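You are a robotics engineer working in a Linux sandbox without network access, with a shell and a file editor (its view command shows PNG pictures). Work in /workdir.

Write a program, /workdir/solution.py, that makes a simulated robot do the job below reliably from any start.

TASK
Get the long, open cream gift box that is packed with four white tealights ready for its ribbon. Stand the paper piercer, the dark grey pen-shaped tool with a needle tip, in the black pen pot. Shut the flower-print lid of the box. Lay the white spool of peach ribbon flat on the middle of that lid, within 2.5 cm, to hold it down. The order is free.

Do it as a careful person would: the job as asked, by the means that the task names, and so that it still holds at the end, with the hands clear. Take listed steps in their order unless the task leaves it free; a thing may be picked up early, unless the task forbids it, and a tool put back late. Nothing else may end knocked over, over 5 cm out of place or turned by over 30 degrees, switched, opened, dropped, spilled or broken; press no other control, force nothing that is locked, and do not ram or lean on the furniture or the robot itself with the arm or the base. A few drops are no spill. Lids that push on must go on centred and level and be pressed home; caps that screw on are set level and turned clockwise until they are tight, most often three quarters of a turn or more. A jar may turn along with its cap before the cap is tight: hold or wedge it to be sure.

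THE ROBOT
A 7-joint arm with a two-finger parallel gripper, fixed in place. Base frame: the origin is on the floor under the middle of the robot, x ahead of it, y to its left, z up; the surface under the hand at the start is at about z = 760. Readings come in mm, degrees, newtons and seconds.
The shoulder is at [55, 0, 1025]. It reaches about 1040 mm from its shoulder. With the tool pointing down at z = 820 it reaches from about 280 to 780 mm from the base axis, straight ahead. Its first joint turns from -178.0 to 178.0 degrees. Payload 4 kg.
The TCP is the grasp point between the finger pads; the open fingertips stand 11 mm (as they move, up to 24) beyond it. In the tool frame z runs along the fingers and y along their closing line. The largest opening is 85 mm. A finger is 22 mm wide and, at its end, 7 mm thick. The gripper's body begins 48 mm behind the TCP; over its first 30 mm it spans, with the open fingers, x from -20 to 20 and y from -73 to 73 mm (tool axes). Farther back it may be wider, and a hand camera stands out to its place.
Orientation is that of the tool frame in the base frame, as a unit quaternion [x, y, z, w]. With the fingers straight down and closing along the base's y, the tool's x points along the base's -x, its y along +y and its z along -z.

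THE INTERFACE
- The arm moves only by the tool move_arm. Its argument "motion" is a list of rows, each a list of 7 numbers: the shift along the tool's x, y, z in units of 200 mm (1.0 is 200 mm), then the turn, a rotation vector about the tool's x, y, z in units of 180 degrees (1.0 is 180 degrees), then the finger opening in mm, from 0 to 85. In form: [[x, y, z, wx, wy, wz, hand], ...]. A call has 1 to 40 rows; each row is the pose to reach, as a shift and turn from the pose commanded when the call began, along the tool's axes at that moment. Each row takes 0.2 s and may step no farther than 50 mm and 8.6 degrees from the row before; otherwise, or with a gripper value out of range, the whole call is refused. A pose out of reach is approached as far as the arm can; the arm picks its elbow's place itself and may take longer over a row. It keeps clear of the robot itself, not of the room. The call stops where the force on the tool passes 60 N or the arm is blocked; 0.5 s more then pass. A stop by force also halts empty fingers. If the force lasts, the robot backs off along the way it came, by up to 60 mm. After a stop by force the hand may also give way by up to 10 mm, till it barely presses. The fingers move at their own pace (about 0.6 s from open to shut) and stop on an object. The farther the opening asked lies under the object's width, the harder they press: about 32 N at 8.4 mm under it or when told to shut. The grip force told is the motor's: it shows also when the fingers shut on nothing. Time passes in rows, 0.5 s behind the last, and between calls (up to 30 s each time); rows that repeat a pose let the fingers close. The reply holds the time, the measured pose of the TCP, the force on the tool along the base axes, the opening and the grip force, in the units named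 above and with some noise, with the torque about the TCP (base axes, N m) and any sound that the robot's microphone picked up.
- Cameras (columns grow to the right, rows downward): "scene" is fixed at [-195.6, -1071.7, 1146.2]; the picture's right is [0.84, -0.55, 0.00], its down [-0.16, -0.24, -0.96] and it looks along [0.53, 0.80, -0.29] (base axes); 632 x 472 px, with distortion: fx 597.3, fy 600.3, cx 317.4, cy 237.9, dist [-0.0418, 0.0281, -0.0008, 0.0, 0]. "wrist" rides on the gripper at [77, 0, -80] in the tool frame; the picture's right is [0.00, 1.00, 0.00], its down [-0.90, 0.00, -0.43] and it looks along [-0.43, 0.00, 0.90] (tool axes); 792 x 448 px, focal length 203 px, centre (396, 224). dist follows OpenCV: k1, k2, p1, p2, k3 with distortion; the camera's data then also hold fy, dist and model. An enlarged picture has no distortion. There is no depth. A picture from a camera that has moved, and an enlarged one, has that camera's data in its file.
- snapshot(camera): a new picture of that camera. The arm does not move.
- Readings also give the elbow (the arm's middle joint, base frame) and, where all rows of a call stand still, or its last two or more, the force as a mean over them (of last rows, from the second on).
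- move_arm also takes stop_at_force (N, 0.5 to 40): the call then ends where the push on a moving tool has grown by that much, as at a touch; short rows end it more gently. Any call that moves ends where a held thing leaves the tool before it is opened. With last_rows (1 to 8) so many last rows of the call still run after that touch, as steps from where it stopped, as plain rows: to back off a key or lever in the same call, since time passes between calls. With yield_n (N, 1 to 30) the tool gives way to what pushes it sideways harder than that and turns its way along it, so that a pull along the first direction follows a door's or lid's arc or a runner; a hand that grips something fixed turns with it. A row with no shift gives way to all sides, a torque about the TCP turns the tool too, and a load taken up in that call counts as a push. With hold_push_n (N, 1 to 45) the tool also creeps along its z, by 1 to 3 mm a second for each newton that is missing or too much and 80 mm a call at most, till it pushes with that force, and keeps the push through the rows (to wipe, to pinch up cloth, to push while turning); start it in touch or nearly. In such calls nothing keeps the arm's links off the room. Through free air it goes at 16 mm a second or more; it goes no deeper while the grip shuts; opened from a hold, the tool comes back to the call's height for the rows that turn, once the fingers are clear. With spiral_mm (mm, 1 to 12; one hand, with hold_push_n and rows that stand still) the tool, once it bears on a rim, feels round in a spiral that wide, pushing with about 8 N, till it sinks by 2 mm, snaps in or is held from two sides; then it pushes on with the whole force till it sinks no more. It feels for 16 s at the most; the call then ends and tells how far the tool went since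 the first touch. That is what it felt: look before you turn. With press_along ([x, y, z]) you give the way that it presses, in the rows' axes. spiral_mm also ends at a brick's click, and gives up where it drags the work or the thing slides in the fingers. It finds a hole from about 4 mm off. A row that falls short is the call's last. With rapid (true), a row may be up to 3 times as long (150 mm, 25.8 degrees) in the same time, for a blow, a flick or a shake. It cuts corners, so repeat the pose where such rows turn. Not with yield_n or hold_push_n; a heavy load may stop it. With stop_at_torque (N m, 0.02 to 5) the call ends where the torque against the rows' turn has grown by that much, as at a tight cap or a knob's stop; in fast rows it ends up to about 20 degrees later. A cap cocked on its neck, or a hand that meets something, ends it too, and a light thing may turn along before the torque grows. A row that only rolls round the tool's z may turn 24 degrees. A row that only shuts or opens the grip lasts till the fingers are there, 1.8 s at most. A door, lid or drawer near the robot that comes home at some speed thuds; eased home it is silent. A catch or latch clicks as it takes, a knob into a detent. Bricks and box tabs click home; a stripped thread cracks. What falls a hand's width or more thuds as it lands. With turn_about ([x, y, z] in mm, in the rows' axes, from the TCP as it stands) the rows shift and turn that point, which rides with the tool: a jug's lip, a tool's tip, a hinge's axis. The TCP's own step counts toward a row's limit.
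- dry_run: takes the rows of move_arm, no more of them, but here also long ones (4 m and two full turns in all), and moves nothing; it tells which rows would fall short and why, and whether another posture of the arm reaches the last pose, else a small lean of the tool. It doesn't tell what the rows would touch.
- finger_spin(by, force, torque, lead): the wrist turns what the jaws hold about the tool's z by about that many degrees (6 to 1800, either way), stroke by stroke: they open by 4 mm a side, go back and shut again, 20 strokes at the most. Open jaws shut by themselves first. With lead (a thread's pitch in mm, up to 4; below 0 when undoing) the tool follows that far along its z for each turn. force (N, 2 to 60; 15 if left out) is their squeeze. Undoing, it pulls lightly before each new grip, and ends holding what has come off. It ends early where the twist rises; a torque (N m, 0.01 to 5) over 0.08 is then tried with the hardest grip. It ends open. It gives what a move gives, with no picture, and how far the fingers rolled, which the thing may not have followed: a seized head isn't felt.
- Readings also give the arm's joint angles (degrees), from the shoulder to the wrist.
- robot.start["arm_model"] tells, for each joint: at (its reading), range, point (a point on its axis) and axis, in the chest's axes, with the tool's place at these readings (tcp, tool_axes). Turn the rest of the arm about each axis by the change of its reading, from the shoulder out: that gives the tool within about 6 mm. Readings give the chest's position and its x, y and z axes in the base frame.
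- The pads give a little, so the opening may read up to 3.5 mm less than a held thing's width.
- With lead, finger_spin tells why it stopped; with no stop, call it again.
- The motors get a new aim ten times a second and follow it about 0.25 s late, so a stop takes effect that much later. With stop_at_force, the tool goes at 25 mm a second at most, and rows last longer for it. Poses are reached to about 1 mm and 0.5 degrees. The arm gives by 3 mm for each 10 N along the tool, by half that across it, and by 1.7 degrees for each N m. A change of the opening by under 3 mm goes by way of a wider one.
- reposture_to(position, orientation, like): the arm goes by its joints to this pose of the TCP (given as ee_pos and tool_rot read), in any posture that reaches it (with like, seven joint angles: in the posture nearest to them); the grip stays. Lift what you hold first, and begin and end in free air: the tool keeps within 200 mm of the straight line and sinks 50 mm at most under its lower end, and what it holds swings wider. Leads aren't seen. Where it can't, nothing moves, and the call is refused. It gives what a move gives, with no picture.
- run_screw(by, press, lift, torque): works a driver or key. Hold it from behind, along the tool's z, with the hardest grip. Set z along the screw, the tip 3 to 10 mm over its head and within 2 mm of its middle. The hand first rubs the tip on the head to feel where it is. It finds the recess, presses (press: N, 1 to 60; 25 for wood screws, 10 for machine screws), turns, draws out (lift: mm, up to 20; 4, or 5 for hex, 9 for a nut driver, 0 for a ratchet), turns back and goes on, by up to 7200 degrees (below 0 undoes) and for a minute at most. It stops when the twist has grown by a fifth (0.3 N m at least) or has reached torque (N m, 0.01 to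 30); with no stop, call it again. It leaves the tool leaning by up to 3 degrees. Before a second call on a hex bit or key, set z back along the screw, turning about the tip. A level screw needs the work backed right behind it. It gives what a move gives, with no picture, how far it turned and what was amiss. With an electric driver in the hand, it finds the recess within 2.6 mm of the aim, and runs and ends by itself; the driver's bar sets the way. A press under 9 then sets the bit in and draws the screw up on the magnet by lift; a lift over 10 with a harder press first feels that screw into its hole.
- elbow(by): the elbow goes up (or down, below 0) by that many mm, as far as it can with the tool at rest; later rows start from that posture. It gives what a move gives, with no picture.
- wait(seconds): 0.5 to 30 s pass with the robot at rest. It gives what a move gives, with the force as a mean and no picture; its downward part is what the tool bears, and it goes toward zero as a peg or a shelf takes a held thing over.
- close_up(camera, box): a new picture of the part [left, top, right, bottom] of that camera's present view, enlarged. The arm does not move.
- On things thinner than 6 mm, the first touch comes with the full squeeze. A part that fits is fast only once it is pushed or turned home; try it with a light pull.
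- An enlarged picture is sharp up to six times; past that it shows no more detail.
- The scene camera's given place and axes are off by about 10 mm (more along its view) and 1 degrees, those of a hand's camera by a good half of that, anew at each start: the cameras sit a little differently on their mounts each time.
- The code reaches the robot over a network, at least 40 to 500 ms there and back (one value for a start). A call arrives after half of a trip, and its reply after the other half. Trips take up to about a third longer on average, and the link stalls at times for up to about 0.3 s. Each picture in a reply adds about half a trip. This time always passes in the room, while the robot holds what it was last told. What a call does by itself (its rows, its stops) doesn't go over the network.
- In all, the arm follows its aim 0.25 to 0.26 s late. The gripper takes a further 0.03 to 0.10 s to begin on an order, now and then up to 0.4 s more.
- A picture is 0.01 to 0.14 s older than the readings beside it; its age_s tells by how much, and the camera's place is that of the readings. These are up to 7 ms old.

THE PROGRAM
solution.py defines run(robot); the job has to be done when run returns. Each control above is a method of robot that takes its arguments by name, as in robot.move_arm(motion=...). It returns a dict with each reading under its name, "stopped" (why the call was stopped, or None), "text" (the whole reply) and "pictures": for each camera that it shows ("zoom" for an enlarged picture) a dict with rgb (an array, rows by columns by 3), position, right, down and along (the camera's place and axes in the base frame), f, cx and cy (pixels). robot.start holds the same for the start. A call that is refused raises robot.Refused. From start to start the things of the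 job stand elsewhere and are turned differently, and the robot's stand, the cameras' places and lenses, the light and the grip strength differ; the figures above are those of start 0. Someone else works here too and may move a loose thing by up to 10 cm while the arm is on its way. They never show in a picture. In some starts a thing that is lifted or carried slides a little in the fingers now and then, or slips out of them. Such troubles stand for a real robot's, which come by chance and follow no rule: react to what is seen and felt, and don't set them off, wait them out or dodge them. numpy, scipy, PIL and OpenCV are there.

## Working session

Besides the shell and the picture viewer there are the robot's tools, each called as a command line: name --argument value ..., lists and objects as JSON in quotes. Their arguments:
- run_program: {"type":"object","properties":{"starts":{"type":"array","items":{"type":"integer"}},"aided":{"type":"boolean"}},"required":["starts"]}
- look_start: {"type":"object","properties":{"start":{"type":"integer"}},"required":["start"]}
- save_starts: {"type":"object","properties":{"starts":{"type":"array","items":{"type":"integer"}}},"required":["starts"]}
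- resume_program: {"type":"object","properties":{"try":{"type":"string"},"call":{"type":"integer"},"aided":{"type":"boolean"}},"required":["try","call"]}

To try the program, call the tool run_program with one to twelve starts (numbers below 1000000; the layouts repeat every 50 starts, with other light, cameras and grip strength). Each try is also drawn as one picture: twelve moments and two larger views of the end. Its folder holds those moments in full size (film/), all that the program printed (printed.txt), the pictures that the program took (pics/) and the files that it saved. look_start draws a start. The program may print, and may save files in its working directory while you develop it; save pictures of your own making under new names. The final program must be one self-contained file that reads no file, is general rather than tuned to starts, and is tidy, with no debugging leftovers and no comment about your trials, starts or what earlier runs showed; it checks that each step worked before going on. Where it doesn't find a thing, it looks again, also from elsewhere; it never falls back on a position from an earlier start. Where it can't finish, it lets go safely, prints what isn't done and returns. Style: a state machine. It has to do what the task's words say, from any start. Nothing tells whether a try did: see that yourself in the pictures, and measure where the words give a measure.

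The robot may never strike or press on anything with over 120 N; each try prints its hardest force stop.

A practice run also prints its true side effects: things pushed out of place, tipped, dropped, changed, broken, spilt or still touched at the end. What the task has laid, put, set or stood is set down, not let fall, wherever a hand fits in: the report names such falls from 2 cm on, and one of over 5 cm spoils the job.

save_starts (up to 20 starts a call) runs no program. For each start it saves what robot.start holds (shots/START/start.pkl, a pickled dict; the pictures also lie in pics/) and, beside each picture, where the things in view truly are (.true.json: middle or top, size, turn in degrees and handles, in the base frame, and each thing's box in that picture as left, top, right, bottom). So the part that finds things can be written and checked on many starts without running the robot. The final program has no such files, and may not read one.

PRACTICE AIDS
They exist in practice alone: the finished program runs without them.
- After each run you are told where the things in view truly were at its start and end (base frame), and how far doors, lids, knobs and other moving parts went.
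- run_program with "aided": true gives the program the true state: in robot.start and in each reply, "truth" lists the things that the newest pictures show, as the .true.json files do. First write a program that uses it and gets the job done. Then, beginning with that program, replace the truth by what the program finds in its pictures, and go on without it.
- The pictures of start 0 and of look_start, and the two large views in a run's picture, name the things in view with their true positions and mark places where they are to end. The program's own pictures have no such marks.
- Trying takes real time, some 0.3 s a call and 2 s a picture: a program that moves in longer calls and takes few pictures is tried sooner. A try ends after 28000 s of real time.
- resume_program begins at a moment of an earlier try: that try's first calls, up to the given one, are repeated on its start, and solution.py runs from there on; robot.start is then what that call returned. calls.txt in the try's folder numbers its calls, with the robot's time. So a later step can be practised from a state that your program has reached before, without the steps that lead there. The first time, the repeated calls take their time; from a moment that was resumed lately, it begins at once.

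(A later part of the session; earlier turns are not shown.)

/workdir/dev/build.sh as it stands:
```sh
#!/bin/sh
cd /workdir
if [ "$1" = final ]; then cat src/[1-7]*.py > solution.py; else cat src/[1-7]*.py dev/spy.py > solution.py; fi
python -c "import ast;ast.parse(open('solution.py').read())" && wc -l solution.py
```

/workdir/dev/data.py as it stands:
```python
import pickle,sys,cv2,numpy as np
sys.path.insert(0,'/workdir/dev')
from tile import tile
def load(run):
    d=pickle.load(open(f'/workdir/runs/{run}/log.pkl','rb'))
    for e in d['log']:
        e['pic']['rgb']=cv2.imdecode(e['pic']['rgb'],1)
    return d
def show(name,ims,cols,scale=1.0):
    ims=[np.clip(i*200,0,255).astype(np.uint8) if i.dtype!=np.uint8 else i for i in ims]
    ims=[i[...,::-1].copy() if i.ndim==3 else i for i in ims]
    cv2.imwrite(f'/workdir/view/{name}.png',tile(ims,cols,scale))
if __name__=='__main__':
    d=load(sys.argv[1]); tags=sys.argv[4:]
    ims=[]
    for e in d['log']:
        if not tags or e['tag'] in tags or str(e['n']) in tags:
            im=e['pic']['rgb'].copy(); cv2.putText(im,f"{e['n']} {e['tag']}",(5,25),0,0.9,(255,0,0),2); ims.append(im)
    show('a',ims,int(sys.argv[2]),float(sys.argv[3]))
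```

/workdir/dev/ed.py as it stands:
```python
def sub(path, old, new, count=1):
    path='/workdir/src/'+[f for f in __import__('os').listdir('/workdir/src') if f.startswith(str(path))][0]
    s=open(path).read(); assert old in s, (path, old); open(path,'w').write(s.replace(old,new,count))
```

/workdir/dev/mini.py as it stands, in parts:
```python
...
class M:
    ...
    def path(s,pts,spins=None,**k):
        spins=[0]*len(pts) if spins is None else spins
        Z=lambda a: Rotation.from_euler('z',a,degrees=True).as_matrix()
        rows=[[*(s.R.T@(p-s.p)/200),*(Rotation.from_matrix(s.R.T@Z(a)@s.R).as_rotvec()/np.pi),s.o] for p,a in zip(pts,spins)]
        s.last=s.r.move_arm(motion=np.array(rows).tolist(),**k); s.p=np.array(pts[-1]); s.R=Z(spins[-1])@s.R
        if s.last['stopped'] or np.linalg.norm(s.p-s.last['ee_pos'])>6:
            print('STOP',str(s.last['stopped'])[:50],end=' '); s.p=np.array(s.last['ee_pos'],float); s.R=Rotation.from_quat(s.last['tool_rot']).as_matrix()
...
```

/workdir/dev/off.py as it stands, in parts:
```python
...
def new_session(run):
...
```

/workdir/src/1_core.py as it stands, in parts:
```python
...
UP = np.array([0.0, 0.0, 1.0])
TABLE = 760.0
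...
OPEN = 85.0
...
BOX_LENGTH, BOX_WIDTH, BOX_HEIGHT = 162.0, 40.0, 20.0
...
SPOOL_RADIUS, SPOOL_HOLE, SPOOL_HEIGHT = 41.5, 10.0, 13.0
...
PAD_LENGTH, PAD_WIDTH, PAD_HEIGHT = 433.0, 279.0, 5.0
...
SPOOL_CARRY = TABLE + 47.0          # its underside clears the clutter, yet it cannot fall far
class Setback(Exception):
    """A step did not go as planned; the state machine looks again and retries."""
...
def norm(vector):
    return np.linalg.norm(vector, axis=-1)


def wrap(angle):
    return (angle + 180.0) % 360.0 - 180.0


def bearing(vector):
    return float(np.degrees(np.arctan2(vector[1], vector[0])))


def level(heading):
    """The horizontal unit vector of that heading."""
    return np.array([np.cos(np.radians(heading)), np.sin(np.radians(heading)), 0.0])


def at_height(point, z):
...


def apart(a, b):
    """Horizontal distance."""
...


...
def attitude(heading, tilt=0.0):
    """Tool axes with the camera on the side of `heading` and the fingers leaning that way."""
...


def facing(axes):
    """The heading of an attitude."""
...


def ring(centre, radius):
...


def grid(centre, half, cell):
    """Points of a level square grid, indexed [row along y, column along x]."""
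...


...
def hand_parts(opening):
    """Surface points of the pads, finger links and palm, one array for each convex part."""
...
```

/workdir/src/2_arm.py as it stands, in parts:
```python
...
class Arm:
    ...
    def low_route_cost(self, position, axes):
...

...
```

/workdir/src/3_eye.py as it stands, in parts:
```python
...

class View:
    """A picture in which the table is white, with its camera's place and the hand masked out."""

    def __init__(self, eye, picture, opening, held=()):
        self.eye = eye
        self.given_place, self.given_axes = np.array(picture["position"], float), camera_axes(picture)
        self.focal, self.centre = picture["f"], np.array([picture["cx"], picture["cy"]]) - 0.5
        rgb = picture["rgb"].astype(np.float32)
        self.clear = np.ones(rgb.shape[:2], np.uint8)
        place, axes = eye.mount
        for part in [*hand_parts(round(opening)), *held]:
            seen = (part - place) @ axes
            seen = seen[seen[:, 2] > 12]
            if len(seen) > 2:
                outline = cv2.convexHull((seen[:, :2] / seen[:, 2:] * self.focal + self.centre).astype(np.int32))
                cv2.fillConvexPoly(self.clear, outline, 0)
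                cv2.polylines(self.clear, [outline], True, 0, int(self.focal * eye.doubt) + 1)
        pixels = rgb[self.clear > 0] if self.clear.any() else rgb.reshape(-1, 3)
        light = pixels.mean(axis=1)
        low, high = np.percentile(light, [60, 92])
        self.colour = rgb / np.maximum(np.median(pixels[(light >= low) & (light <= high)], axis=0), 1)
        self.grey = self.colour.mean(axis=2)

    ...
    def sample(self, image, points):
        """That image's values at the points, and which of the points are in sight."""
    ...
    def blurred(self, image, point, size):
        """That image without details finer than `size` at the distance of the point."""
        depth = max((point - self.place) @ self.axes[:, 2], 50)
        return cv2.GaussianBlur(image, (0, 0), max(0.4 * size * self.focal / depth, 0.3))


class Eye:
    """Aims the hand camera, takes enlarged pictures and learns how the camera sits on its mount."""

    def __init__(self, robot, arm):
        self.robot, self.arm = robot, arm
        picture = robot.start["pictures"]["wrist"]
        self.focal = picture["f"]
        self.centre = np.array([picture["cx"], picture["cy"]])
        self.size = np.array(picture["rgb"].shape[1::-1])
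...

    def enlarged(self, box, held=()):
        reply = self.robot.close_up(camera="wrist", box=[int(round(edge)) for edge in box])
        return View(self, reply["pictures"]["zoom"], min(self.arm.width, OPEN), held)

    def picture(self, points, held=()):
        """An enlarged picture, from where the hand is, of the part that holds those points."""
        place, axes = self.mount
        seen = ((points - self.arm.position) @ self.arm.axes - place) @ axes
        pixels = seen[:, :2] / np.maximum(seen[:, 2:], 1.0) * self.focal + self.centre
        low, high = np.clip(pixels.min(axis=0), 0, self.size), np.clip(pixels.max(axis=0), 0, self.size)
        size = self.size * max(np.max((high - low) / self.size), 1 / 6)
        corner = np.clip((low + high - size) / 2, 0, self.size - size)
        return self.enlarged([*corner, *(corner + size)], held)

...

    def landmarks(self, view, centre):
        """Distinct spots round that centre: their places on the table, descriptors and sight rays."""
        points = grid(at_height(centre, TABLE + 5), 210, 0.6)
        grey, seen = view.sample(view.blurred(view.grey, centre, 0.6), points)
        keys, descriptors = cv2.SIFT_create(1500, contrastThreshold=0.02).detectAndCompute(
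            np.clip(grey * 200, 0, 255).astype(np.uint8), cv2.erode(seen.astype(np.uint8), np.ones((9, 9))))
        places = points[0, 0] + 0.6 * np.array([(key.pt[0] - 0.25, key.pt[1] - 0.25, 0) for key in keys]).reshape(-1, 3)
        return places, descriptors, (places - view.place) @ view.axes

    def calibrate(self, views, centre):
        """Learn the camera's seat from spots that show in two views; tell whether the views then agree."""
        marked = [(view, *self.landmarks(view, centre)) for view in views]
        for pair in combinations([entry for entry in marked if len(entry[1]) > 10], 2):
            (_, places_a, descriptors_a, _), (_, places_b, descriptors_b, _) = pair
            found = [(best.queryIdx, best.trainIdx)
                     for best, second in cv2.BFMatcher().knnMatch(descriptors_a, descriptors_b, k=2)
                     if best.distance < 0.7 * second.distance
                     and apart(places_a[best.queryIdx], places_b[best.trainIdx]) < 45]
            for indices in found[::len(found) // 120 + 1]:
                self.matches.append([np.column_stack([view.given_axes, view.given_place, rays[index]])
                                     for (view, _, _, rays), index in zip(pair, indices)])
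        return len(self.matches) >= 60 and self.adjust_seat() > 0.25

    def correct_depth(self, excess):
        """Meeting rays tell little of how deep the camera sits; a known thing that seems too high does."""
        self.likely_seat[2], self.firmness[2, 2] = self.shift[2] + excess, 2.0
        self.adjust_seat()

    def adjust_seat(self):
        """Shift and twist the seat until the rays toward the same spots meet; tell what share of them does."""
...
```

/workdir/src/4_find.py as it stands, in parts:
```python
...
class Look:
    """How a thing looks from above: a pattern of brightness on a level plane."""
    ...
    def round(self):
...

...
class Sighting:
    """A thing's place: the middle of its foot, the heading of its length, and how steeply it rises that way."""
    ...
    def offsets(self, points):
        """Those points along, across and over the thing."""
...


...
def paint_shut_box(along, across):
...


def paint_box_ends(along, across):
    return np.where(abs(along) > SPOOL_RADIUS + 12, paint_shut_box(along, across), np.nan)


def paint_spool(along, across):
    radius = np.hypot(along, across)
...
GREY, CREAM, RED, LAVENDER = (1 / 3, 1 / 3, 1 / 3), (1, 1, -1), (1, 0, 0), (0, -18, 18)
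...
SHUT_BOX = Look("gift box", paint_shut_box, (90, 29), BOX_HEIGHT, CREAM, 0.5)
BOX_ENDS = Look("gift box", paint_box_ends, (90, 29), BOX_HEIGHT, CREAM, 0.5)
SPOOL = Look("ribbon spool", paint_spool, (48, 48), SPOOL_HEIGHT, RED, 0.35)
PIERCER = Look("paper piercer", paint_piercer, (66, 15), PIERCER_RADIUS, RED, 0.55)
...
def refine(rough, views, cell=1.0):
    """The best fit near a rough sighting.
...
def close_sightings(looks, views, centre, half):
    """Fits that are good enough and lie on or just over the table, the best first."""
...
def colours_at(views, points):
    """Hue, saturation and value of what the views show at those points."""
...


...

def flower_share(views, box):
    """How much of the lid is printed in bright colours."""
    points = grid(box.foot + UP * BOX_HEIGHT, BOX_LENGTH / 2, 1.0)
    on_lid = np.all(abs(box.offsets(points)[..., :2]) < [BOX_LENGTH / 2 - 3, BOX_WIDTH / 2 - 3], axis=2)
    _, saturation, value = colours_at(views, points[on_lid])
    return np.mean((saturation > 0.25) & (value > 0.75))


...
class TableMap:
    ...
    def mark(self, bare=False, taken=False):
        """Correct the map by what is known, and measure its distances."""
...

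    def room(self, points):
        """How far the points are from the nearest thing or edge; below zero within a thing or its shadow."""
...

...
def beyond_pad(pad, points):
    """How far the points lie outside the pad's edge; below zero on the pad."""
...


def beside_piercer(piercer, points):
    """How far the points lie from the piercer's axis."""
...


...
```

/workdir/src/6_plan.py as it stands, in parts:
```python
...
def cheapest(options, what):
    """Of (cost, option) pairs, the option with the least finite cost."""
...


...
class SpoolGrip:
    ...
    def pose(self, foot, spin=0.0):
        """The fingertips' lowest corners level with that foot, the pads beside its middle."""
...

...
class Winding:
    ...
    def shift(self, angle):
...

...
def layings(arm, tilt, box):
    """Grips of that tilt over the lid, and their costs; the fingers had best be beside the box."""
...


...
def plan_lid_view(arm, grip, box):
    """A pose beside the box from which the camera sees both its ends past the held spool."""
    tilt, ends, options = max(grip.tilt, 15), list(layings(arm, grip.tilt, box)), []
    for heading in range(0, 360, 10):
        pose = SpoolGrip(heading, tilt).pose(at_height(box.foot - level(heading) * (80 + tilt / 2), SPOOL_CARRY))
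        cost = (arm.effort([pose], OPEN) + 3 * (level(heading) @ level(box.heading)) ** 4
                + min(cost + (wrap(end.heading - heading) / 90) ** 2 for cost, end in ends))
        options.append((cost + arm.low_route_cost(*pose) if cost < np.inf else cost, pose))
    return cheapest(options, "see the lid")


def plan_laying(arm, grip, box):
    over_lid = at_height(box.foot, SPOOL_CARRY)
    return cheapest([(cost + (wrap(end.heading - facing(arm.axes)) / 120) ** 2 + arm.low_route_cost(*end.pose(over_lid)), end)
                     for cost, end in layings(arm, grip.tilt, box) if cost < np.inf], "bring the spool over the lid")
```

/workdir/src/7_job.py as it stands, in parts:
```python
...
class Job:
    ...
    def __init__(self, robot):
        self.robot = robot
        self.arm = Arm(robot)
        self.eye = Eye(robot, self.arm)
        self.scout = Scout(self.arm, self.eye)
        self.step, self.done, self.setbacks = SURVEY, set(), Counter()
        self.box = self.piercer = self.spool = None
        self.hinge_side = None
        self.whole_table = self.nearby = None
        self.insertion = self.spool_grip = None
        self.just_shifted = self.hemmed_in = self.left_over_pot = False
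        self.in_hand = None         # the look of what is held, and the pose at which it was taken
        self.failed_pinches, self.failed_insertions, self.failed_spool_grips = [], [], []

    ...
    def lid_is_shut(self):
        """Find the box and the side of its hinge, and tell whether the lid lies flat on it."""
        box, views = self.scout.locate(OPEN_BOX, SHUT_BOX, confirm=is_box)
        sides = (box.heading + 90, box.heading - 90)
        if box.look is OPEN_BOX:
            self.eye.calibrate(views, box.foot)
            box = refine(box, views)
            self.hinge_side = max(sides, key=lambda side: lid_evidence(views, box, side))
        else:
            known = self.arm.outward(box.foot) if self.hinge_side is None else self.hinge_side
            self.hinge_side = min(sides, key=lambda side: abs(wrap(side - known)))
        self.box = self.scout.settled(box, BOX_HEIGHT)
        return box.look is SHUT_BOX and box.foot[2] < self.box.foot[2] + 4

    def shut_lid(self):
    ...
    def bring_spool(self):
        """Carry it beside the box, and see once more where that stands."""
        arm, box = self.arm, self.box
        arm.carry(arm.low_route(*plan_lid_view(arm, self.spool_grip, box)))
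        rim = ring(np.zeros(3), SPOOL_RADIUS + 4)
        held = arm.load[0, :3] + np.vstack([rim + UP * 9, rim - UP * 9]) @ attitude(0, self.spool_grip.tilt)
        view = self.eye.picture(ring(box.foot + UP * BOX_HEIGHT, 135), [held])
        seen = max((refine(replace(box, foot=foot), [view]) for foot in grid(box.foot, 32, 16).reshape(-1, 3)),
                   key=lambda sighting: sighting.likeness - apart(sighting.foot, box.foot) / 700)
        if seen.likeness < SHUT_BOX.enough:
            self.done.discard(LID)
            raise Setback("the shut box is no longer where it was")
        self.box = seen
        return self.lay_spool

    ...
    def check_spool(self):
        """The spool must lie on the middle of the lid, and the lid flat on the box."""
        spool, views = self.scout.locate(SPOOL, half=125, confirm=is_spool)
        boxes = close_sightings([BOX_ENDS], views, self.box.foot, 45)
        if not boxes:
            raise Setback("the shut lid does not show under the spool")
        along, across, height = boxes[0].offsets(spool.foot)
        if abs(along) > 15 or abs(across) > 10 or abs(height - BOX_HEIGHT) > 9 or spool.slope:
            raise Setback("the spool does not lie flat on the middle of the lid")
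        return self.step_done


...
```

View /workdir/view/a.png

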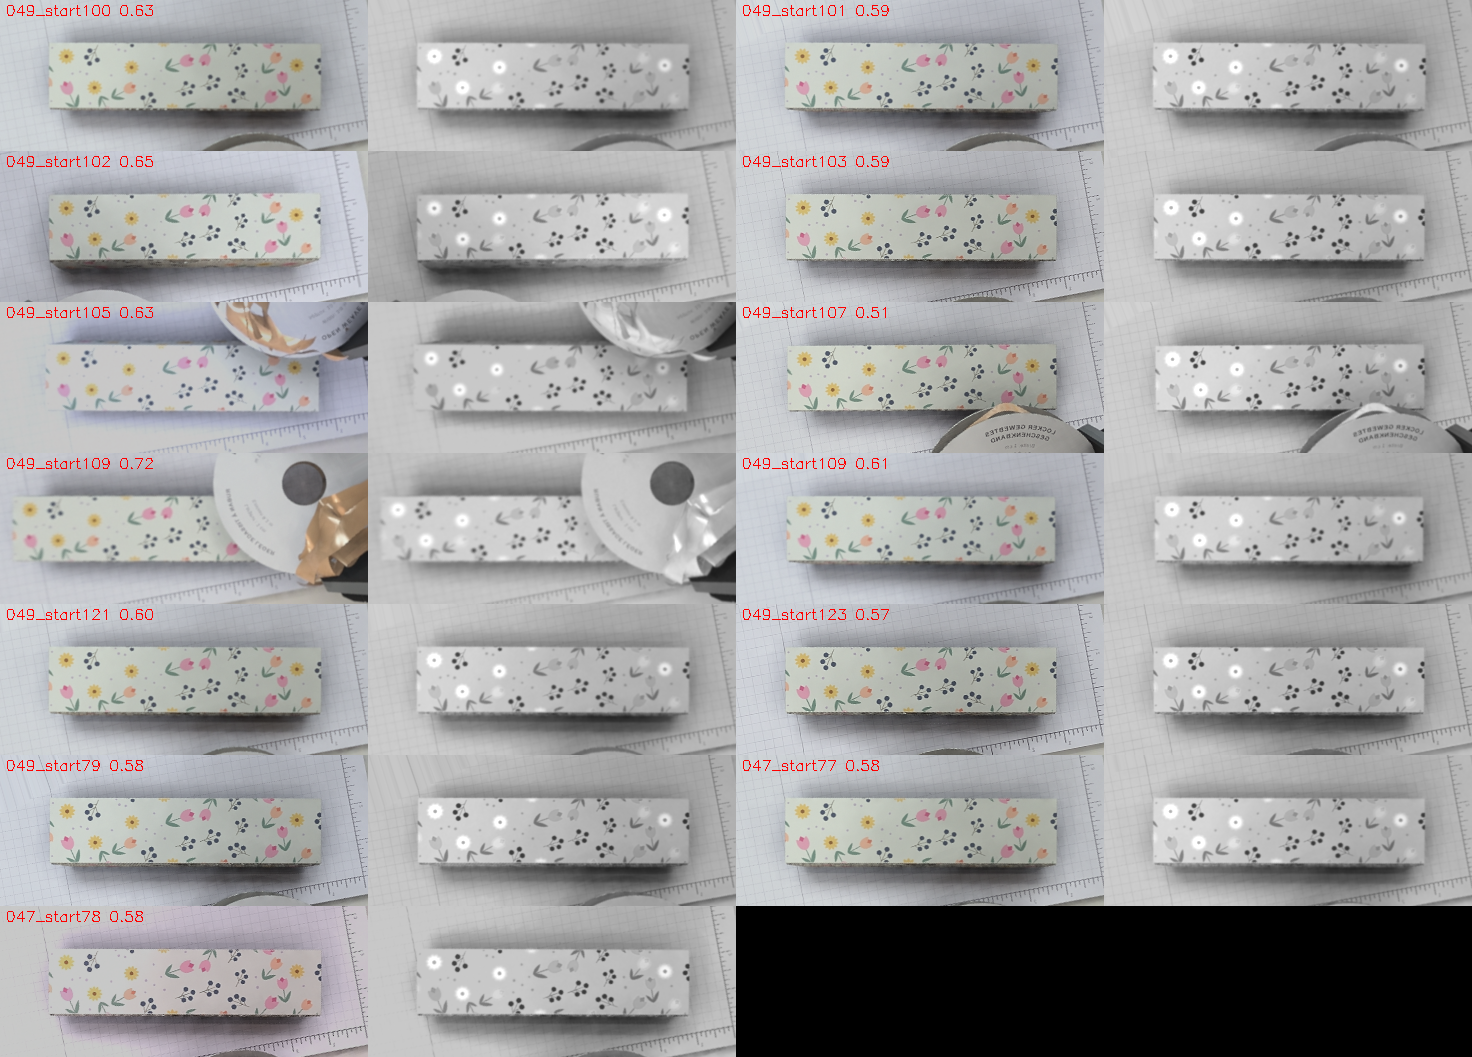

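```bash
cd /workdir && cat > /tmp/lp.py <<'E'
import sys,re,time
sys.path.insert(0,'/workdir/dev')
from off import *
def marks(view,centre,half=130,cell=0.5):
    points = grid(centre, half, cell)
    grey, seen = view.sample(view.blurred(view.grey, centre, cell), points)
    keys, descriptors = cv2.SIFT_create(1500, contrastThreshold=0.02).detectAndCompute(
        np.clip(grey * 200, 0, 255).astype(np.uint8), cv2.erode(seen.astype(np.uint8), np.ones((9, 9))))
    places = points[0, 0] + cell * np.array([(key.pt[0] - 0.25, key.pt[1] - 0.25, 0) for key in keys]).reshape(-1, 3)
    return places,descriptors
def learn(views,box,**k):
    out=[]
    for v in views:
        p,d=marks(v,box.foot+UP*BOX_HEIGHT,**k); o=box.offsets(p)[:,:2]
        on=np.all(abs(o)<[BOX_LENGTH/2-2,BOX_WIDTH/2-2],axis=1); out.append((o[on],d[on]))
    return out
def find(known,views,box,ratio=0.8,**k):
    A,B=[],[]
    for v in views:
        p,d=marks(v,box.foot+UP*BOX_HEIGHT,**k)
        if len(p)<3: continue
        for o,e in known:
            for b,s in cv2.BFMatcher().knnMatch(e,d,k=2):
                if b.distance<ratio*s.distance: A.append(o[b.queryIdx]); B.append(p[b.trainIdx,:2])
    if len(A)<3: return len(A),0
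    M,inl=cv2.estimateAffinePartial2D(np.array(A),np.array(B),ransacReprojThreshold=1.5)
    return len(A),int(inl.sum()),M[:,2].round(1).tolist(),round(bearing(M[:,0]),1),round(float(norm(M[:,0])),3)
runs=[r.split('/')[-1] for r in sorted(glob.glob('/workdir/runs/04[79]_*'))]
for run in runs:
    d,arm,eye,views=new_session(run)
    vs=views('check_lid')[-3:]
    tr=open(f'/workdir/runs/{run}/trace.txt').read()
    m=re.findall(r'refine <gift box/shut_box \[(.*?)\] h(\S+) L(\S+)>',tr.split('-- check_lid')[1].split('\n-- ')[0])
    p,h,L=max(m,key=lambda x:float(x[2])); box=Sighting(SHUT_BOX,at_height(eval(p),765),float(h))
    k=dict(half=210,cell=0.6)
    known=learn(vs,box,**k)
    print(run,[len(o) for o,_ in known],p,h)
    for v in views('bring_spool'): print('   bring',find(known,[v],box,**k))
    cs=views('check_spool')
    for i in range(0,len(cs),3): print('   check',find(known,cs[i:i+3],box,**k))
    print('   open ',find(known,views('shut_lid')[:3],box,**k))
E
OMP_NUM_THREADS=1 timeout 550 python /tmp/lp.py
```

```text
047_start113 [244, 219, 236] 339.7, -497.8, 764.4 55.6
   bring (254, 128, [328.3, -497.8], 57.0, 0.983)
   check (624, 196, [328.0, -498.1], 57.0, 0.988)
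   open  (52, 7, [354.0, -414.2], -0.0, 0.0)
047_start64 [240, 281, 247] 375.1, -603.5, 763.0 55.8
   bring (379, 229, [375.1, -603.6], 55.8, 1.001)
   check (685, 230, [375.2, -603.5], 55.8, 1.0)
   open  (67, 30, [512.9, -623.8], 0.0, 0.0)
047_start71 [207, 246, 238] 641.5, -162.7, 763.3 100.6
   bring (371, 249, [641.8, -162.6], 100.6, 1.004)
   check (593, 226, [641.5, -162.9], 100.6, 1.0)
   open  (63, 18, [784.7, -125.0], -0.0, 0.0)
047_start72 [231, 227, 233] 642.1, -213.2, 763.8 100.7
   bring (322, 222, [642.2, -212.7], 100.7, 1.003)
   check (712, 255, [642.2, -213.2], 100.7, 0.999)
   open  (64, 40, [812.3, -143.5], 0.0, 0.0)
047_start73 [250, 245, 208] 592.5, -112.4, 764.4 100.7
   bring (311, 204, [590.6, -110.3], 100.7, 1.007)
   bring (321, 195, [591.2, -110.5], 100.4, 1.008)
   bring (337, 201, [592.6, -110.7], 100.0, 1.008)
   open  (127, 52, [556.7, 53.2], 0.0, 0.0)
047_start74 [262, 240, 235] 591.6, -213.6, 763.8 100.6
   bring (352, 205, [591.9, -213.6], 100.6, 1.002)
   check (614, 240, [591.6, -213.6], 100.6, 0.999)
   open  (41, 12, [602.5, -409.2], -0.0, 0.0)
047_start75 [268, 264, 231] 373.7, -604.4, 764.0 55.7
   bring (371, 237, [373.9, -604.3], 55.7, 1.001)
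   check (650, 261, [373.7, -604.6], 55.7, 0.999)
   open  (86, 17, [512.3, -625.1], -0.0, 0.0)
047_start76 [241, 206, 217] 375.4, -533.0, 764.9 55.4
   bring (310, 205, [375.6, -533.3], 55.4, 1.01)
   check (552, 183, [375.1, -533.3], 55.4, 0.998)
   open  (69, 32, [521.4, -559.1], 152.0, 0.003)
047_start77 [206, 242, 229] 640.7, -211.6, 764.0 100.7
   bring (316, 221, [640.8, -211.4], 100.8, 1.003)
   check (722, 197, [640.8, -211.8], 100.7, 0.998)
   open  (32, 6, [691.3, -263.3], 0.0, 0.0)
047_start78 [257, 233, 200] 590.9, -212.9, 763.6 100.5
   bring (317, 224, [590.7, -212.3], 100.5, 1.005)
   check (600, 221, [590.9, -212.8], 100.6, 1.0)
   open  (30, 4, [729.4, -104.2], 0.0, 0.0)
049_start100 [286, 282, 279] 374.5, -531.7, 763.9 55.6
   bring (414, 275, [374.6, -531.4], 55.6, 1.002)
   check (800, 254, [374.4, -532.0], 55.6, 0.998)
   open  (88, 22, [537.7, -501.2], 0.0, 0.0)
049_start101 [237, 238, 245] 339.8, -567.9, 763.6 55.8
   bring (350, 228, [339.5, -568.3], 55.8, 1.005)
   check (667, 252, [339.6, -568.2], 55.8, 0.998)
   open  (105, 30, [309.5, -612.4], 180.0, 0.0)
049_start102 [206, 229, 236] 693.1, -212.0, 763.0 101.0
   bring (335, 197, [693.1, -211.4], 100.9, 1.002)
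   check (559, 208, [693.2, -211.9], 101.0, 1.0)
   open  (29, 6, [758.3, -224.2], 180.0, 0.0)
049_start103 [208, 218, 227] 642.0, -112.5, 763.5 100.6
   bring (320, 213, [642.1, -112.4], 100.6, 1.0)
   check (567, 196, [642.0, -112.3], 100.6, 0.998)
   open  (62, 17, [752.3, -29.8], -0.0, 0.0)
049_start105 [252, 261, 263] 333.2, -492.7, 765.2 56.5
   bring (342, 152, [338.5, -493.3], 55.5, 1.002)
   check (745, 206, [339.3, -493.4], 55.5, 0.996)
   open  (66, 18, [180.8, -637.9], -125.6, 0.024)
049_start107 [228, 224, 214] 338.7, -569.0, 763.8 55.7
   bring (290, 171, [321.1, -567.3], 58.4, 0.996)
   check (592, 222, [321.1, -567.3], 58.5, 0.997)
   open  (67, 17, [474.2, -464.9], 180.0, 0.0)
049_start109 [305, 309, 284] 640.1, -213.2, 762.4 101.1
   bring (365, 199, [659.4, -215.7], 97.3, 0.998)
   bring (447, 258, [659.3, -215.3], 97.4, 0.998)
   check (1028, 345, [660.1, -215.0], 97.4, 0.996)
   check (817, 194, [659.8, -215.7], 97.4, 0.996)
   open  (48, 12, [650.8, -412.1], 0.0, 0.0)
049_start121 [244, 261, 256] 640.5, -163.1, 764.1 100.6
   bring (397, 264, [640.7, -163.2], 100.6, 1.004)
   check (684, 262, [640.6, -163.1], 100.6, 1.0)
   open  (29, 5, [699.2, -240.3], 0.0, 0.0)
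049_start123 [210, 219, 230] 592.6, -112.5, 763.7 100.7
   bring (334, 214, [592.5, -112.3], 100.7, 1.002)
   check (674, 219, [592.8, -112.3], 100.7, 0.999)
   open  (61, 20, [587.8, 35.9], -0.0, 0.0)
049_start79 [214, 193, 222] 339.6, -498.0, 763.2 55.7
   bring (294, 197, [339.8, -498.3], 55.7, 1.003)
   check (591, 200, [339.6, -498.0], 55.7, 1.0)
   open  (70, 16, [498.3, -609.1], 180.0, 0.0)
```

```bash
cd /workdir && cat dev/ed.py && cp -r src /tmp/src_before_print && python - <<'E'
import sys
sys.path.insert(0,'dev')
from ed import sub
# --- eye
sub(3,'''class View:
    """A picture in which the table is white, with its camera's place and the hand masked out."""

    def __init__(self, eye, picture, opening, held=()):''','''def likely_pairs(first, second):
    """Index pairs of descriptors that are much more alike than the next best."""
    if min(len(first), len(second)) < 2:
        return []
    return [(best.queryIdx, best.trainIdx) for best, runner_up in cv2.BFMatcher().knnMatch(first, second, k=2)
            if best.distance < 0.7 * runner_up.distance]


class View:
    """A picture in which the table is white, with its camera's place and the hand masked out."""

    def __init__(self, eye, picture, opening):''')
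sub(3,"for part in [*hand_parts(round(opening)), *held]:","for part in hand_parts(round(opening)):")
sub(3,'''        return cv2.GaussianBlur(image, (0, 0), max(0.4 * size * self.focal / depth, 0.3))
''','''        return cv2.GaussianBlur(image, (0, 0), max(0.4 * size * self.focal / depth, 0.3))

    def landmarks(self, centre, cell=0.6):
        """Distinct spots round that centre: their places on its level, and their descriptors."""
        points = grid(centre, 210, cell)
        grey, seen = self.sample(self.blurred(self.grey, centre, cell), points)
        keys, descriptors = cv2.SIFT_create(1500, contrastThreshold=0.02).detectAndCompute(
            np.clip(grey * 200, 0, 255).astype(np.uint8), cv2.erode(seen.astype(np.uint8), np.ones((9, 9))))
        cells = np.reshape([(key.pt[0] - 0.25, key.pt[1] - 0.25, 0) for key in keys], (-1, 3))
        return points[0, 0] + cell * cells, descriptors if keys else np.zeros((0, 128), np.float32)
''')
sub(3,'''    def enlarged(self, box, held=()):''','''    def enlarged(self, box):''')
sub(3,'min(self.arm.width, OPEN), held)','min(self.arm.width, OPEN))')
sub(3,'def picture(self, points, held=()):','def picture(self, points):')
sub(3,'return self.enlarged([*corner, *(corner + size)], held)','return self.enlarged([*corner, *(corner + size)])')
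s=open('src/3_eye.py').read()
a=s.index('    def landmarks(self, view, centre):'); b=s.index('    def correct_depth')
s=s[:a]+'''    def calibrate(self, views, centre):
        """Learn the camera's seat from spots that show in two views; tell whether the views then agree."""
        marked = [(view, *view.landmarks(at_height(centre, TABLE + PAD_HEIGHT))) for view in views]
        for (view_a, places_a, descriptors_a), (view_b, places_b, descriptors_b) in combinations(marked, 2):
            spots = [(places_a[a], places_b[b]) for a, b in likely_pairs(descriptors_a, descriptors_b)
                     if apart(places_a[a], places_b[b]) < 45]
            for places in spots[::len(spots) // 120 + 1]:
                self.matches.append([
                    np.column_stack([view.given_axes, view.given_place, (place - view.place) @ view.axes])
                    for view, place in zip((view_a, view_b), places)])
        return len(self.matches) >= 60 and self.adjust_seat() > 0.25

'''+s[b:]
open('src/3_eye.py','w').write(s)
# --- find
sub(4,'''def paint_box_ends(along, across):
    return np.where(abs(along) > SPOOL_RADIUS + 12, paint_shut_box(along, across), np.nan)


''','')
sub(4,'''BOX_ENDS = Look("gift box", paint_box_ends, (90, 29), BOX_HEIGHT, CREAM, 0.5)
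''','')
sub(4,'''def flower_share(views, box):
    """How much of the lid is printed in bright colours."""
    points = grid(box.foot + UP * BOX_HEIGHT, BOX_LENGTH / 2, 1.0)
    on_lid = np.all(abs(box.offsets(points)[..., :2]) < [BOX_LENGTH / 2 - 3, BOX_WIDTH / 2 - 3], axis=2)
    _, saturation, value = colours_at(views, points[on_lid])
    return np.mean((saturation > 0.25) & (value > 0.75))
''','''def on_lid(box, points):
    return np.all(abs(box.offsets(points)[..., :2]) < [BOX_LENGTH / 2 - 3, BOX_WIDTH / 2 - 3], axis=-1)


def flower_share(views, box):
    """How much of the lid is printed in bright colours."""
    points = grid(box.foot + UP * BOX_HEIGHT, BOX_LENGTH / 2, 1.0)
    _, saturation, value = colours_at(views, points[on_lid(box, points)])
    return np.mean((saturation > 0.25) & (value > 0.75))


class LidPrint:
    """The flowers on the shut lid; they tell its place even where the spool or its ribbon hides much of it."""

    def __init__(self, box, views):
        self.marks = []
        for view in views:
            places, descriptors = view.landmarks(box.foot + UP * BOX_HEIGHT)
            printed = on_lid(box, places)
            self.marks.append((box.offsets(places[printed]), descriptors[printed]))

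    def find(self, box, views):
        """The box's place now, if the views show its print lying flat near where it was; else None."""
        pairs = []
        for view in views:
            places, descriptors = view.landmarks(box.foot + UP * BOX_HEIGHT)
            pairs += [(offsets[known, :2], places[seen, :2]) for offsets, learnt in self.marks
                      for seen, known in likely_pairs(descriptors, learnt)]
        if len(pairs) < 25:
            return None
        fit, fitting = cv2.estimateAffinePartial2D(*map(np.array, zip(*pairs)), ransacReprojThreshold=1.5)
        if fitting.sum() < 25 or abs(norm(fit[:, 0]) - 1) > 0.08:
            return None
        return replace(box, foot=at_height(fit[:, 2], box.foot[2]), heading=bearing(fit[:, 0]))
''')
# --- job
sub(7,'''        self.hinge_side = None
        self.whole''','''        self.hinge_side = self.lid_print = None
        self.whole''')
sub(7,'''        return box.look is SHUT_BOX and box.foot[2] < self.box.foot[2] + 4
''','''        shut = box.look is SHUT_BOX and box.foot[2] < self.box.foot[2] + 4
        self.lid_print = LidPrint(self.box, views) if shut else None
        return shut
''')
sub(7,'''        rim = ring(np.zeros(3), SPOOL_RADIUS + 4)
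        held = arm.load[0, :3] + np.vstack([rim + UP * 9, rim - UP * 9]) @ attitude(0, self.spool_grip.tilt)
        view = self.eye.picture(ring(box.foot + UP * BOX_HEIGHT, 135), [held])
        seen = max((refine(replace(box, foot=foot), [view]) for foot in grid(box.foot, 32, 16).reshape(-1, 3)),
                   key=lambda sighting: sighting.likeness - apart(sighting.foot, box.foot) / 700)
        if seen.likeness < SHUT_BOX.enough:
''','''        seen = self.lid_print.find(box, [self.eye.picture(ring(box.foot + UP * BOX_HEIGHT, 135))])
        if seen is None:
''')
sub(7,'''        boxes = close_sightings([BOX_ENDS], views, self.box.foot, 45)
        if not boxes:
            raise Setback("the shut lid does not show under the spool")
        along, across, height = boxes[0].offsets(spool.foot)
''','''        box = self.lid_print.find(self.box, views)
        if box is None:
            raise Setback("the shut lid does not show under the spool")
        along, across, height = box.offsets(spool.foot)
''')
E
cat > /tmp/lp2.py <<'E'
import sys,re,time
sys.path.insert(0,'/workdir/dev')
from off import *
orig=cv2.estimateAffinePartial2D
def spy(*a,**k):
    r=orig(*a,**k); spy.last=(len(a[0]),int(r[1].sum()),None if r[0] is None else round(float(norm(r[0][:,0])),3)); return r
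cv2.estimateAffinePartial2D=spy
def f(lp,box,vs):
    spy.last=None; s=lp.find(box,vs); return spy.last,None if s is None else (s.foot[:2].round(1).tolist(),round(s.heading,1))
runs=[r.split('/')[-1] for r in sorted(glob.glob('/workdir/runs/04[5679]_*'))]
for run in runs:
    d,arm,eye,views=new_session(run)
    vs=views('check_lid')[-3:]
    tr=open(f'/workdir/runs/{run}/trace.txt').read()
    m=re.findall(r'refine <gift box/shut_box \[(.*?)\] h(\S+) L(\S+)>',tr.split('-- check_lid')[-1].split('\n-- ')[0])
    p,h,L=max(m,key=lambda x:float(x[2])); box=Sighting(SHUT_BOX,at_height(eval(p),765),float(h))
    lp=LidPrint(box,vs); cs=views('check_spool')
    print(run,p,h,'bring',[f(lp,box,[v]) for v in views('bring_spool')],'check',[f(lp,box,cs[i:i+3])[0] for i in range(0,len(cs),3)],'open',f(lp,box,views('shut_lid')[:3]),flush=True)
E
OMP_NUM_THREADS=1 timeout 570 python /tmp/lp2.py
```

```text
def sub(path, old, new, count=1):
    path='/workdir/src/'+[f for f in __import__('os').listdir('/workdir/src') if f.startswith(str(path))][0]
    s=open(path).read(); assert old in s, (path, old); open(path,'w').write(s.replace(old,new,count))
045_start52 690.7, -212.4, 763.9 100.7 bring [((286, 174, 1.002), ([690.9, -212.7], 100.6))] check [(235, 127, 0.999)] open (None, None)
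045_start53 640.3, -112.0, 762.3 100.7 bring [((255, 170, 0.998), ([640.3, -112.6], 100.7))] check [(197, 130, 1.0)] open ((37, 3, 3.127), None)
045_start54 339.2, -496.9, 763.2 55.7 bring [((237, 150, 1.0), ([339.0, -496.6], 55.7))] check [(166, 108, 1.0)] open (None, None)
045_start55 332.4, -493.9, 763.5 56.4 bring [((235, 156, 0.995), ([333.0, -475.3], 60.2))] check [(121, 71, 0.991)] open (None, None)
045_start56 303.5, -532.5, 767.1 55.8 bring [((294, 134, 1.007), ([305.2, -531.3], 55.7))] check [(192, 91, 0.991)] open ((29, 4, 0.634), None)
045_start57 338.9, -567.3, 763.3 55.7 bring [((227, 140, 0.997), ([320.3, -567.2], 58.4))] check [(210, 110, 0.995)] open ((63, 4, 1.605), None)
045_start58 591.7, -111.7, 764.8 100.6 bring [((315, 206, 1.006), ([591.8, -110.6], 100.6))] check [(178, 116, 0.998)] open ((42, 4, 3.496), None)
045_start59 641.2, -212.3, 763.3 100.9 bring [((294, 215, 1.0), ([632.5, -202.7], 103.2))] check [(206, 129, 0.998)] open (None, None)
045_start60 338.8, -568.8, 764.5 55.8 bring [((204, 152, 1.003), ([338.7, -569.5], 55.8))] check [(181, 133, 1.001)] open ((26, 4, 0.695), None)
045_start63 337.9, -498.3, 767.0 55.7 bring [((306, 119, 0.988), ([335.6, -499.1], 55.6))] check [(208, 87, 0.984)] open (None, None)Traceback (most recent call last):
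  File "/tmp/lp2.py", line 16, in <module>
    p,h,L=max(m,key=lambda x:float(x[2])); box=Sighting(SHUT_BOX,at_height(eval(p),765),float(h))
          ~~~^^^^^^^^^^^^^^^^^^^^^^^^^^^^
ValueError: max() iterable argument is empty
```

```bash
cd /workdir && sed -i "s/    p,h,L=max(m/    if not m: continue\n    p,h,L=max(m/; s/04\[5679\]/04[679]/" /tmp/lp2.py && OMP_NUM_THREADS=1 timeout 570 python /tmp/lp2.py | cut -c1-230
```

```text
046_start61 338.9, -569.4, 761.8 55.9 bring [((190, 130, 1.0), ([339.3, -569.8], 55.9))] check [(163, 107, 1.0)] open (None, None)
046_start62 339.0, -568.7, 760.3 55.5 bring [((279, 172, 0.997), ([338.8, -569.0], 55.6))] check [(200, 114, 1.003)] open ((38, 5, 1.376), None)
046_start64 374.9, -603.3, 760.2 55.7 bring [((268, 180, 0.996), ([375.0, -603.1], 55.7)), ((275, 195, 0.996), ([375.4, -603.3], 55.7))] check [(233, 118, 1.001)] open ((61, 4, 3.482), None)
046_start65 375.6, -532.8, 763.3 55.7 bring [((228, 161, 1.0), ([375.7, -532.8], 55.7))] check [(154, 100, 1.0)] open (None, None)
046_start66 375.2, -532.3, 762.6 55.7 bring [((314, 224, 1.0), ([375.2, -531.9], 55.7))] check [(199, 136, 1.0)] open (None, None)
046_start67 304.4, -603.3, 760.9 55.7 bring [((326, 208, 0.997), ([304.4, -603.3], 55.7))] check [(272, 151, 1.0)] open ((70, 5, 1.392), None)
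046_start68 591.4, -112.8, 761.9 100.8 bring [((238, 150, 0.996), ([591.4, -113.4], 100.8))] check [(197, 112, 0.999)] open ((43, 3, 1.849), None)
046_start69 591.0, -111.1, 756.5 100.5 bring [((235, 132, 0.993), ([590.6, -111.8], 100.5))] check [(155, 106, 1.004)] open (None, None)
046_start70 375.3, -533.8, 761.9 55.6 bring [((381, 278, 0.999), ([375.4, -534.0], 55.6))] check [(158, 114, 1.003)] open (None, None)
047_start113 339.7, -497.8, 764.4 55.6 bring [((204, 104, 0.989), ([328.3, -497.8], 56.9))] check [(191, 94, 0.989)] open ((37, 3, 2.23), None)
047_start64 375.1, -603.5, 763.0 55.8 bring [((240, 187, 1.001), ([375.1, -603.7], 55.8))] check [(235, 136, 1.0)] open ((56, 5, 18.528), None)
047_start71 641.5, -162.7, 763.3 100.6 bring [((270, 190, 1.003), ([641.8, -162.6], 100.6))] check [(220, 139, 1.0)] open (None, None)
047_start72 642.1, -213.2, 763.8 100.7 bring [((231, 161, 1.002), ([642.3, -212.7], 100.6))] check [(192, 123, 0.999)] open (None, None)
047_start73 592.5, -112.4, 764.4 100.7 bring [((230, 164, 1.006), ([590.6, -110.4], 100.7)), ((186, 119, 1.007), ([591.2, -110.5], 100.4)), ((211, 149, 1.008), ([592.6, -110.7], 100.0))] check [] open (None, None)
047_start74 591.6, -213.6, 763.8 100.6 bring [((257, 159, 1.002), ([591.9, -213.6], 100.6))] check [(238, 136, 0.999)] open ((29, 4, 1.3), None)
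047_start75 373.7, -604.4, 764.0 55.7 bring [((228, 174, 1.001), ([373.8, -604.3], 55.7))] check [(212, 147, 0.999)] open ((26, 6, 3.278), None)
047_start76 375.4, -533.0, 764.9 55.4 bring [((217, 169, 1.01), ([375.6, -533.4], 55.4))] check [(156, 106, 0.999)] open (None, None)
047_start77 640.7, -211.6, 764.0 100.7 bring [((262, 181, 1.002), ([640.8, -211.4], 100.8))] check [(270, 153, 1.0)] open ((50, 4, 0.197), None)
047_start78 590.9, -212.9, 763.6 100.5 bring [((239, 180, 1.005), ([590.7, -212.3], 100.5))] check [(187, 121, 0.999)] open (None, None)
049_start100 374.5, -531.7, 763.9 55.6 bring [((310, 205, 1.002), ([374.6, -531.4], 55.6))] check [(244, 138, 0.998)] open ((55, 5, 4.715), None)
049_start101 339.8, -567.9, 763.6 55.8 bring [((257, 182, 1.005), ([339.5, -568.3], 55.8))] check [(227, 151, 0.997)] open ((33, 4, 2.111), None)
049_start102 693.1, -212.0, 763.0 101.0 bring [((256, 174, 1.003), ([693.1, -211.4], 101.0))] check [(201, 117, 1.0)] open ((28, 3, 2.476), None)
049_start103 642.0, -112.5, 763.5 100.6 bring [((246, 185, 1.0), ([642.1, -112.4], 100.6))] check [(156, 104, 0.999)] open ((27, 3, 4.564), None)
049_start105 333.2, -492.7, 765.2 56.5 bring [((203, 100, 1.001), ([338.5, -493.4], 55.5))] check [(182, 89, 0.996)] open ((31, 5, 1.116), None)
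049_start107 338.7, -569.0, 763.8 55.7 bring [((205, 127, 0.996), ([321.1, -567.3], 58.5))] check [(181, 115, 0.996)] open (None, None)
049_start109 640.1, -213.2, 762.4 101.1 bring [((219, 154, 0.998), ([659.5, -215.7], 97.3)), ((321, 232, 0.997), ([659.3, -215.2], 97.4))] check [(276, 188, 0.996), (143, 75, 0.995)] open ((53, 6, 1.655), None)
049_start121 640.5, -163.1, 764.1 100.6 bring [((299, 211, 1.004), ([640.7, -163.2], 100.6))] check [(222, 162, 0.999)] open ((33, 4, 2.272), None)
049_start123 592.6, -112.5, 763.7 100.7 bring [((205, 157, 1.001), ([592.4, -112.3], 100.7))] check [(143, 90, 0.997)] open (None, None)
049_start79 339.6, -498.0, 763.2 55.7 bring [((237, 164, 1.003), ([339.8, -498.3], 55.7))] check [(195, 114, 1.0)] open (None, None)
```

```bash
cd /workdir && python - <<'E'
import glob,re,collections,numpy as np
best=collections.defaultdict(list)
for f in sorted(glob.glob('runs/04[5-9]_*/trace.txt')):
    run=f.split('/')[1]
    for part in open(f).read().split('\n-- '):
        tag=part.split()[0] if not part.startswith('--') else 'survey'
        c=collections.defaultdict(list)
        for look,L in re.findall(r'refine <[^/]*/(\w+) \[.*?\] h\S+ L(\S+)>',part): c[look].append(float(L))
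        for look,v in c.items():
            if tag=='stand_piercer':
                for i,x in enumerate(v): best[(tag,look,i)].append((x,run))
            else: best[(tag,look)].append((max(v),run))
for k,v in best.items():
    v.sort(); print(k,len(v),'med',v[len(v)//2][0],'low',[(a,r.replace('_start','/')) for a,r in v[:4]],'high',v[-1][0])
E
```

```text
('survey', 'pad') 44 med 0.73 low [(0.51, '046/113'), (0.54, '046/113'), (0.57, '046/113'), (0.58, '046/69')] high 0.8
('survey', 'pot_rim') 44 med 0.62 low [(0.13, '046/113'), (0.15, '046/113'), (0.16, '046/113'), (0.17, '046/113')] high 0.67
('shut_lid', 'open_box') 39 med 0.79 low [(0.67, '045/53'), (0.72, '046/70'), (0.74, '046/68'), (0.74, '047/73')] high 0.81
('shut_lid', 'shut_box') 39 med 0.39 low [(0.25, '049/109'), (0.27, '047/113'), (0.28, '045/53'), (0.31, '045/59')] high 0.48
('check_lid', 'open_box') 39 med 0.19 low [(0.18, '045/52'), (0.18, '045/55'), (0.18, '045/59'), (0.18, '045/60')] high 0.21
('check_lid', 'shut_box') 39 med 0.73 low [(0.67, '045/53'), (0.68, '047/78'), (0.7, '046/69'), (0.7, '049/107')] high 0.78
('measure_pot', 'pot_rim') 39 med 0.63 low [(0.45, '047/76'), (0.53, '046/69'), (0.55, '045/52'), (0.55, '045/53')] high 0.69
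('find_piercer', 'piercer') 128 med 0.89 low [(0.68, '047/71'), (0.68, '047/71'), (0.71, '047/71'), (0.72, '047/71')] high 0.94
('shift_piercer', 'piercer') 51 med 0.93 low [(0.89, '046/67'), (0.9, '045/60'), (0.9, '047/76'), (0.91, '047/74')] high 0.95
('take_piercer', 'piercer') 65 med 0.92 low [(0.89, '045/55'), (0.89, '045/56'), (0.89, '046/69'), (0.89, '047/74')] high 0.94
('stand_piercer', 'pot_rim', 0) 38 med 0.57 low [(0.44, '047/77'), (0.47, '046/69'), (0.5, '045/60'), (0.5, '049/102')] high 0.62
('stand_piercer', 'pot_rim', 1) 38 med 0.47 low [(0.3, '046/69'), (0.33, '049/79'), (0.38, '047/77'), (0.39, '045/56')] high 0.54
('check_pot', 'pot_rim') 38 med 0.61 low [(0.47, '047/76'), (0.51, '046/69'), (0.51, '047/72'), (0.52, '049/102')] high 0.68
('check_pot', 'piercer') 38 med 0.43 low [(0.35, '049/121'), (0.36, '047/64'), (0.36, '047/78'), (0.36, '049/101')] high 0.71
('find_spool', 'pad') 52 med 0.73 low [(0.6, '047/73'), (0.61, '046/69'), (0.61, '049/105'), (0.62, '045/52')] high 0.8
('find_spool', 'spool') 52 med 0.86 low [(0.56, '047/73'), (0.57, '047/73'), (0.57, '047/73'), (0.57, '047/73')] high 0.92
('take_spool', 'spool') 46 med 0.88 low [(0.46, '047/73'), (0.48, '047/73'), (0.52, '047/73'), (0.56, '047/73')] high 0.95
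('check_spool', 'spool') 40 med 0.91 low [(0.82, '045/55'), (0.83, '046/69'), (0.84, '045/57'), (0.85, '045/63')] high 0.94
('check_spool', 'box_ends') 40 med 0.69 low [(0.46, '049/109'), (0.55, '049/109'), (0.56, '046/69'), (0.6, '047/78')] high 0.71
('survey', 'open_box') 20 med 0.77 low [(0.73, '047/113'), (0.73, '049/103'), (0.73, '049/107'), (0.73, '049/109')] high 0.8
('find_spool', 'pot_rim') 1 med 0.63 low [(0.63, '048/73')] high 0.63
```

```bash
cd /workdir && sh dev/build.sh final && awk 'length>120{print FILENAME":"FNR": "length": "$0}' src/*.py; python -m pyflakes solution.py 2>&1 | head; python - <<'E'
import ast,re,collections
s=open('/workdir/solution.py').read(); t=ast.parse(s)
names=set()
for n in ast.walk(t):
    if isinstance(n,(ast.FunctionDef,ast.ClassDef)): names.add(n.name)
    if isinstance(n,ast.Name) and isinstance(n.ctx,ast.Store): names.add(n.id)
    if isinstance(n,ast.Attribute) and isinstance(n.ctx,ast.Store): names.add(n.attr)
    if isinstance(n,ast.alias): names.add(n.asname or n.name)
    if isinstance(n,ast.arg): names.add(n.arg)
loads=collections.Counter()
for n in ast.walk(t):
    if isinstance(n,ast.Name) and isinstance(n.ctx,ast.Load): loads[n.id]+=1
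    if isinstance(n,ast.Attribute) and isinstance(n.ctx,ast.Load): loads[n.attr]+=1
print([n for n in names if not loads[n]])
for f in ast.walk(t):
    if isinstance(f,ast.FunctionDef):
        st={n.id for n in ast.walk(f) if isinstance(n,ast.Name) and isinstance(n.ctx,ast.Store)}|{a.arg for a in f.args.args}
        ld={n.id for n in ast.walk(f) if isinstance(n,ast.Name) and isinstance(n.ctx,ast.Load)}
        if st-ld-{'_','self'}: print(f.name,st-ld)
E
```

```text
1849 solution.py
src/6_plan.py:28: 123:         places.append(hinge + 30 * (UP * np.sin(angle) - back * np.cos(angle)) + back * np.sin(angle) + UP * np.cos(angle))
src/6_plan.py:54: 121:     away = max((piercer.heading + 90, piercer.heading - 90), key=lambda way: table.room(barrel + level(way) * 26).mean())
src/6_plan.py:142: 122:         return [grip.pose(foot + self.shift(angle), -angle) for angle in [*np.arange(step, self.sweep, step), self.sweep]]
src/6_plan.py:246: 126:     return cheapest([(cost + (wrap(end.heading - facing(arm.axes)) / 120) ** 2 + arm.low_route_cost(*end.pose(over_lid)), end)
src/7_job.py:209: 126:         table.mark(bare=beside_piercer(piercer, table.points) < 22, taken=blocked | (beyond_pad(scout.pad, table.points) < 0))
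python3.13: No module named pyflakes
['_', '__init__']
```

```bash
cd /workdir && python - <<'E'
import sys
sys.path.insert(0,'dev')
from ed import sub
sub(6,'''        places.append(hinge + 30 * (UP * np.sin(angle) - back * np.cos(angle)) + back * np.sin(angle) + UP * np.cos(angle))
''','''        along_lid, off_lid = UP * np.sin(angle) - back * np.cos(angle), back * np.sin(angle) + UP * np.cos(angle)
        places.append(hinge + 30 * along_lid + off_lid)
''')
sub(6,'''    away = max((piercer.heading + 90, piercer.heading - 90), key=lambda way: table.room(barrel + level(way) * 26).mean())
''','''    sides = (piercer.heading + 90, piercer.heading - 90)
    away = max(sides, key=lambda side: table.room(barrel + level(side) * 26).mean())
''')
sub(6,'''        return [grip.pose(foot + self.shift(angle), -angle) for angle in [*np.arange(step, self.sweep, step), self.sweep]]
''','''        angles = [*np.arange(step, self.sweep, step), self.sweep]
        return [grip.pose(foot + self.shift(angle), -angle) for angle in angles]
''')
sub(6,'''    over_lid = at_height(box.foot, SPOOL_CARRY)
    return cheapest([(cost + (wrap(end.heading - facing(arm.axes)) / 120) ** 2 + arm.low_route_cost(*end.pose(over_lid)), end)
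                     for cost, end in layings(arm, grip.tilt, box) if cost < np.inf], "bring the spool over the lid")
''','''    """The grip, turned as is easiest from here, with which the spool goes onto the lid."""
    over_lid, options = at_height(box.foot, SPOOL_CARRY), []
    for cost, end in layings(arm, grip.tilt, box):
        if cost < np.inf:
            cost += (wrap(end.heading - facing(arm.axes)) / 120) ** 2 + arm.low_route_cost(*end.pose(over_lid))
        options.append((cost, end))
    return cheapest(options, "bring the spool over the lid")
''')
sub(6,'"""A pose beside the box from which the camera sees both its ends past the held spool."""','"""A pose beside the box from which the camera sees its lid past the held spool."""')
sub(7,'''        table.mark(bare=beside_piercer(piercer, table.points) < 22, taken=blocked | (beyond_pad(scout.pad, table.points) < 0))
''','''        table.mark(bare=beside_piercer(piercer, table.points) < 22,
                   taken=blocked | (beyond_pad(scout.pad, table.points) < 0))
''')
E
sh dev/build.sh; awk 'length>120' src/*.py
```

```text
1911 solution.py
```

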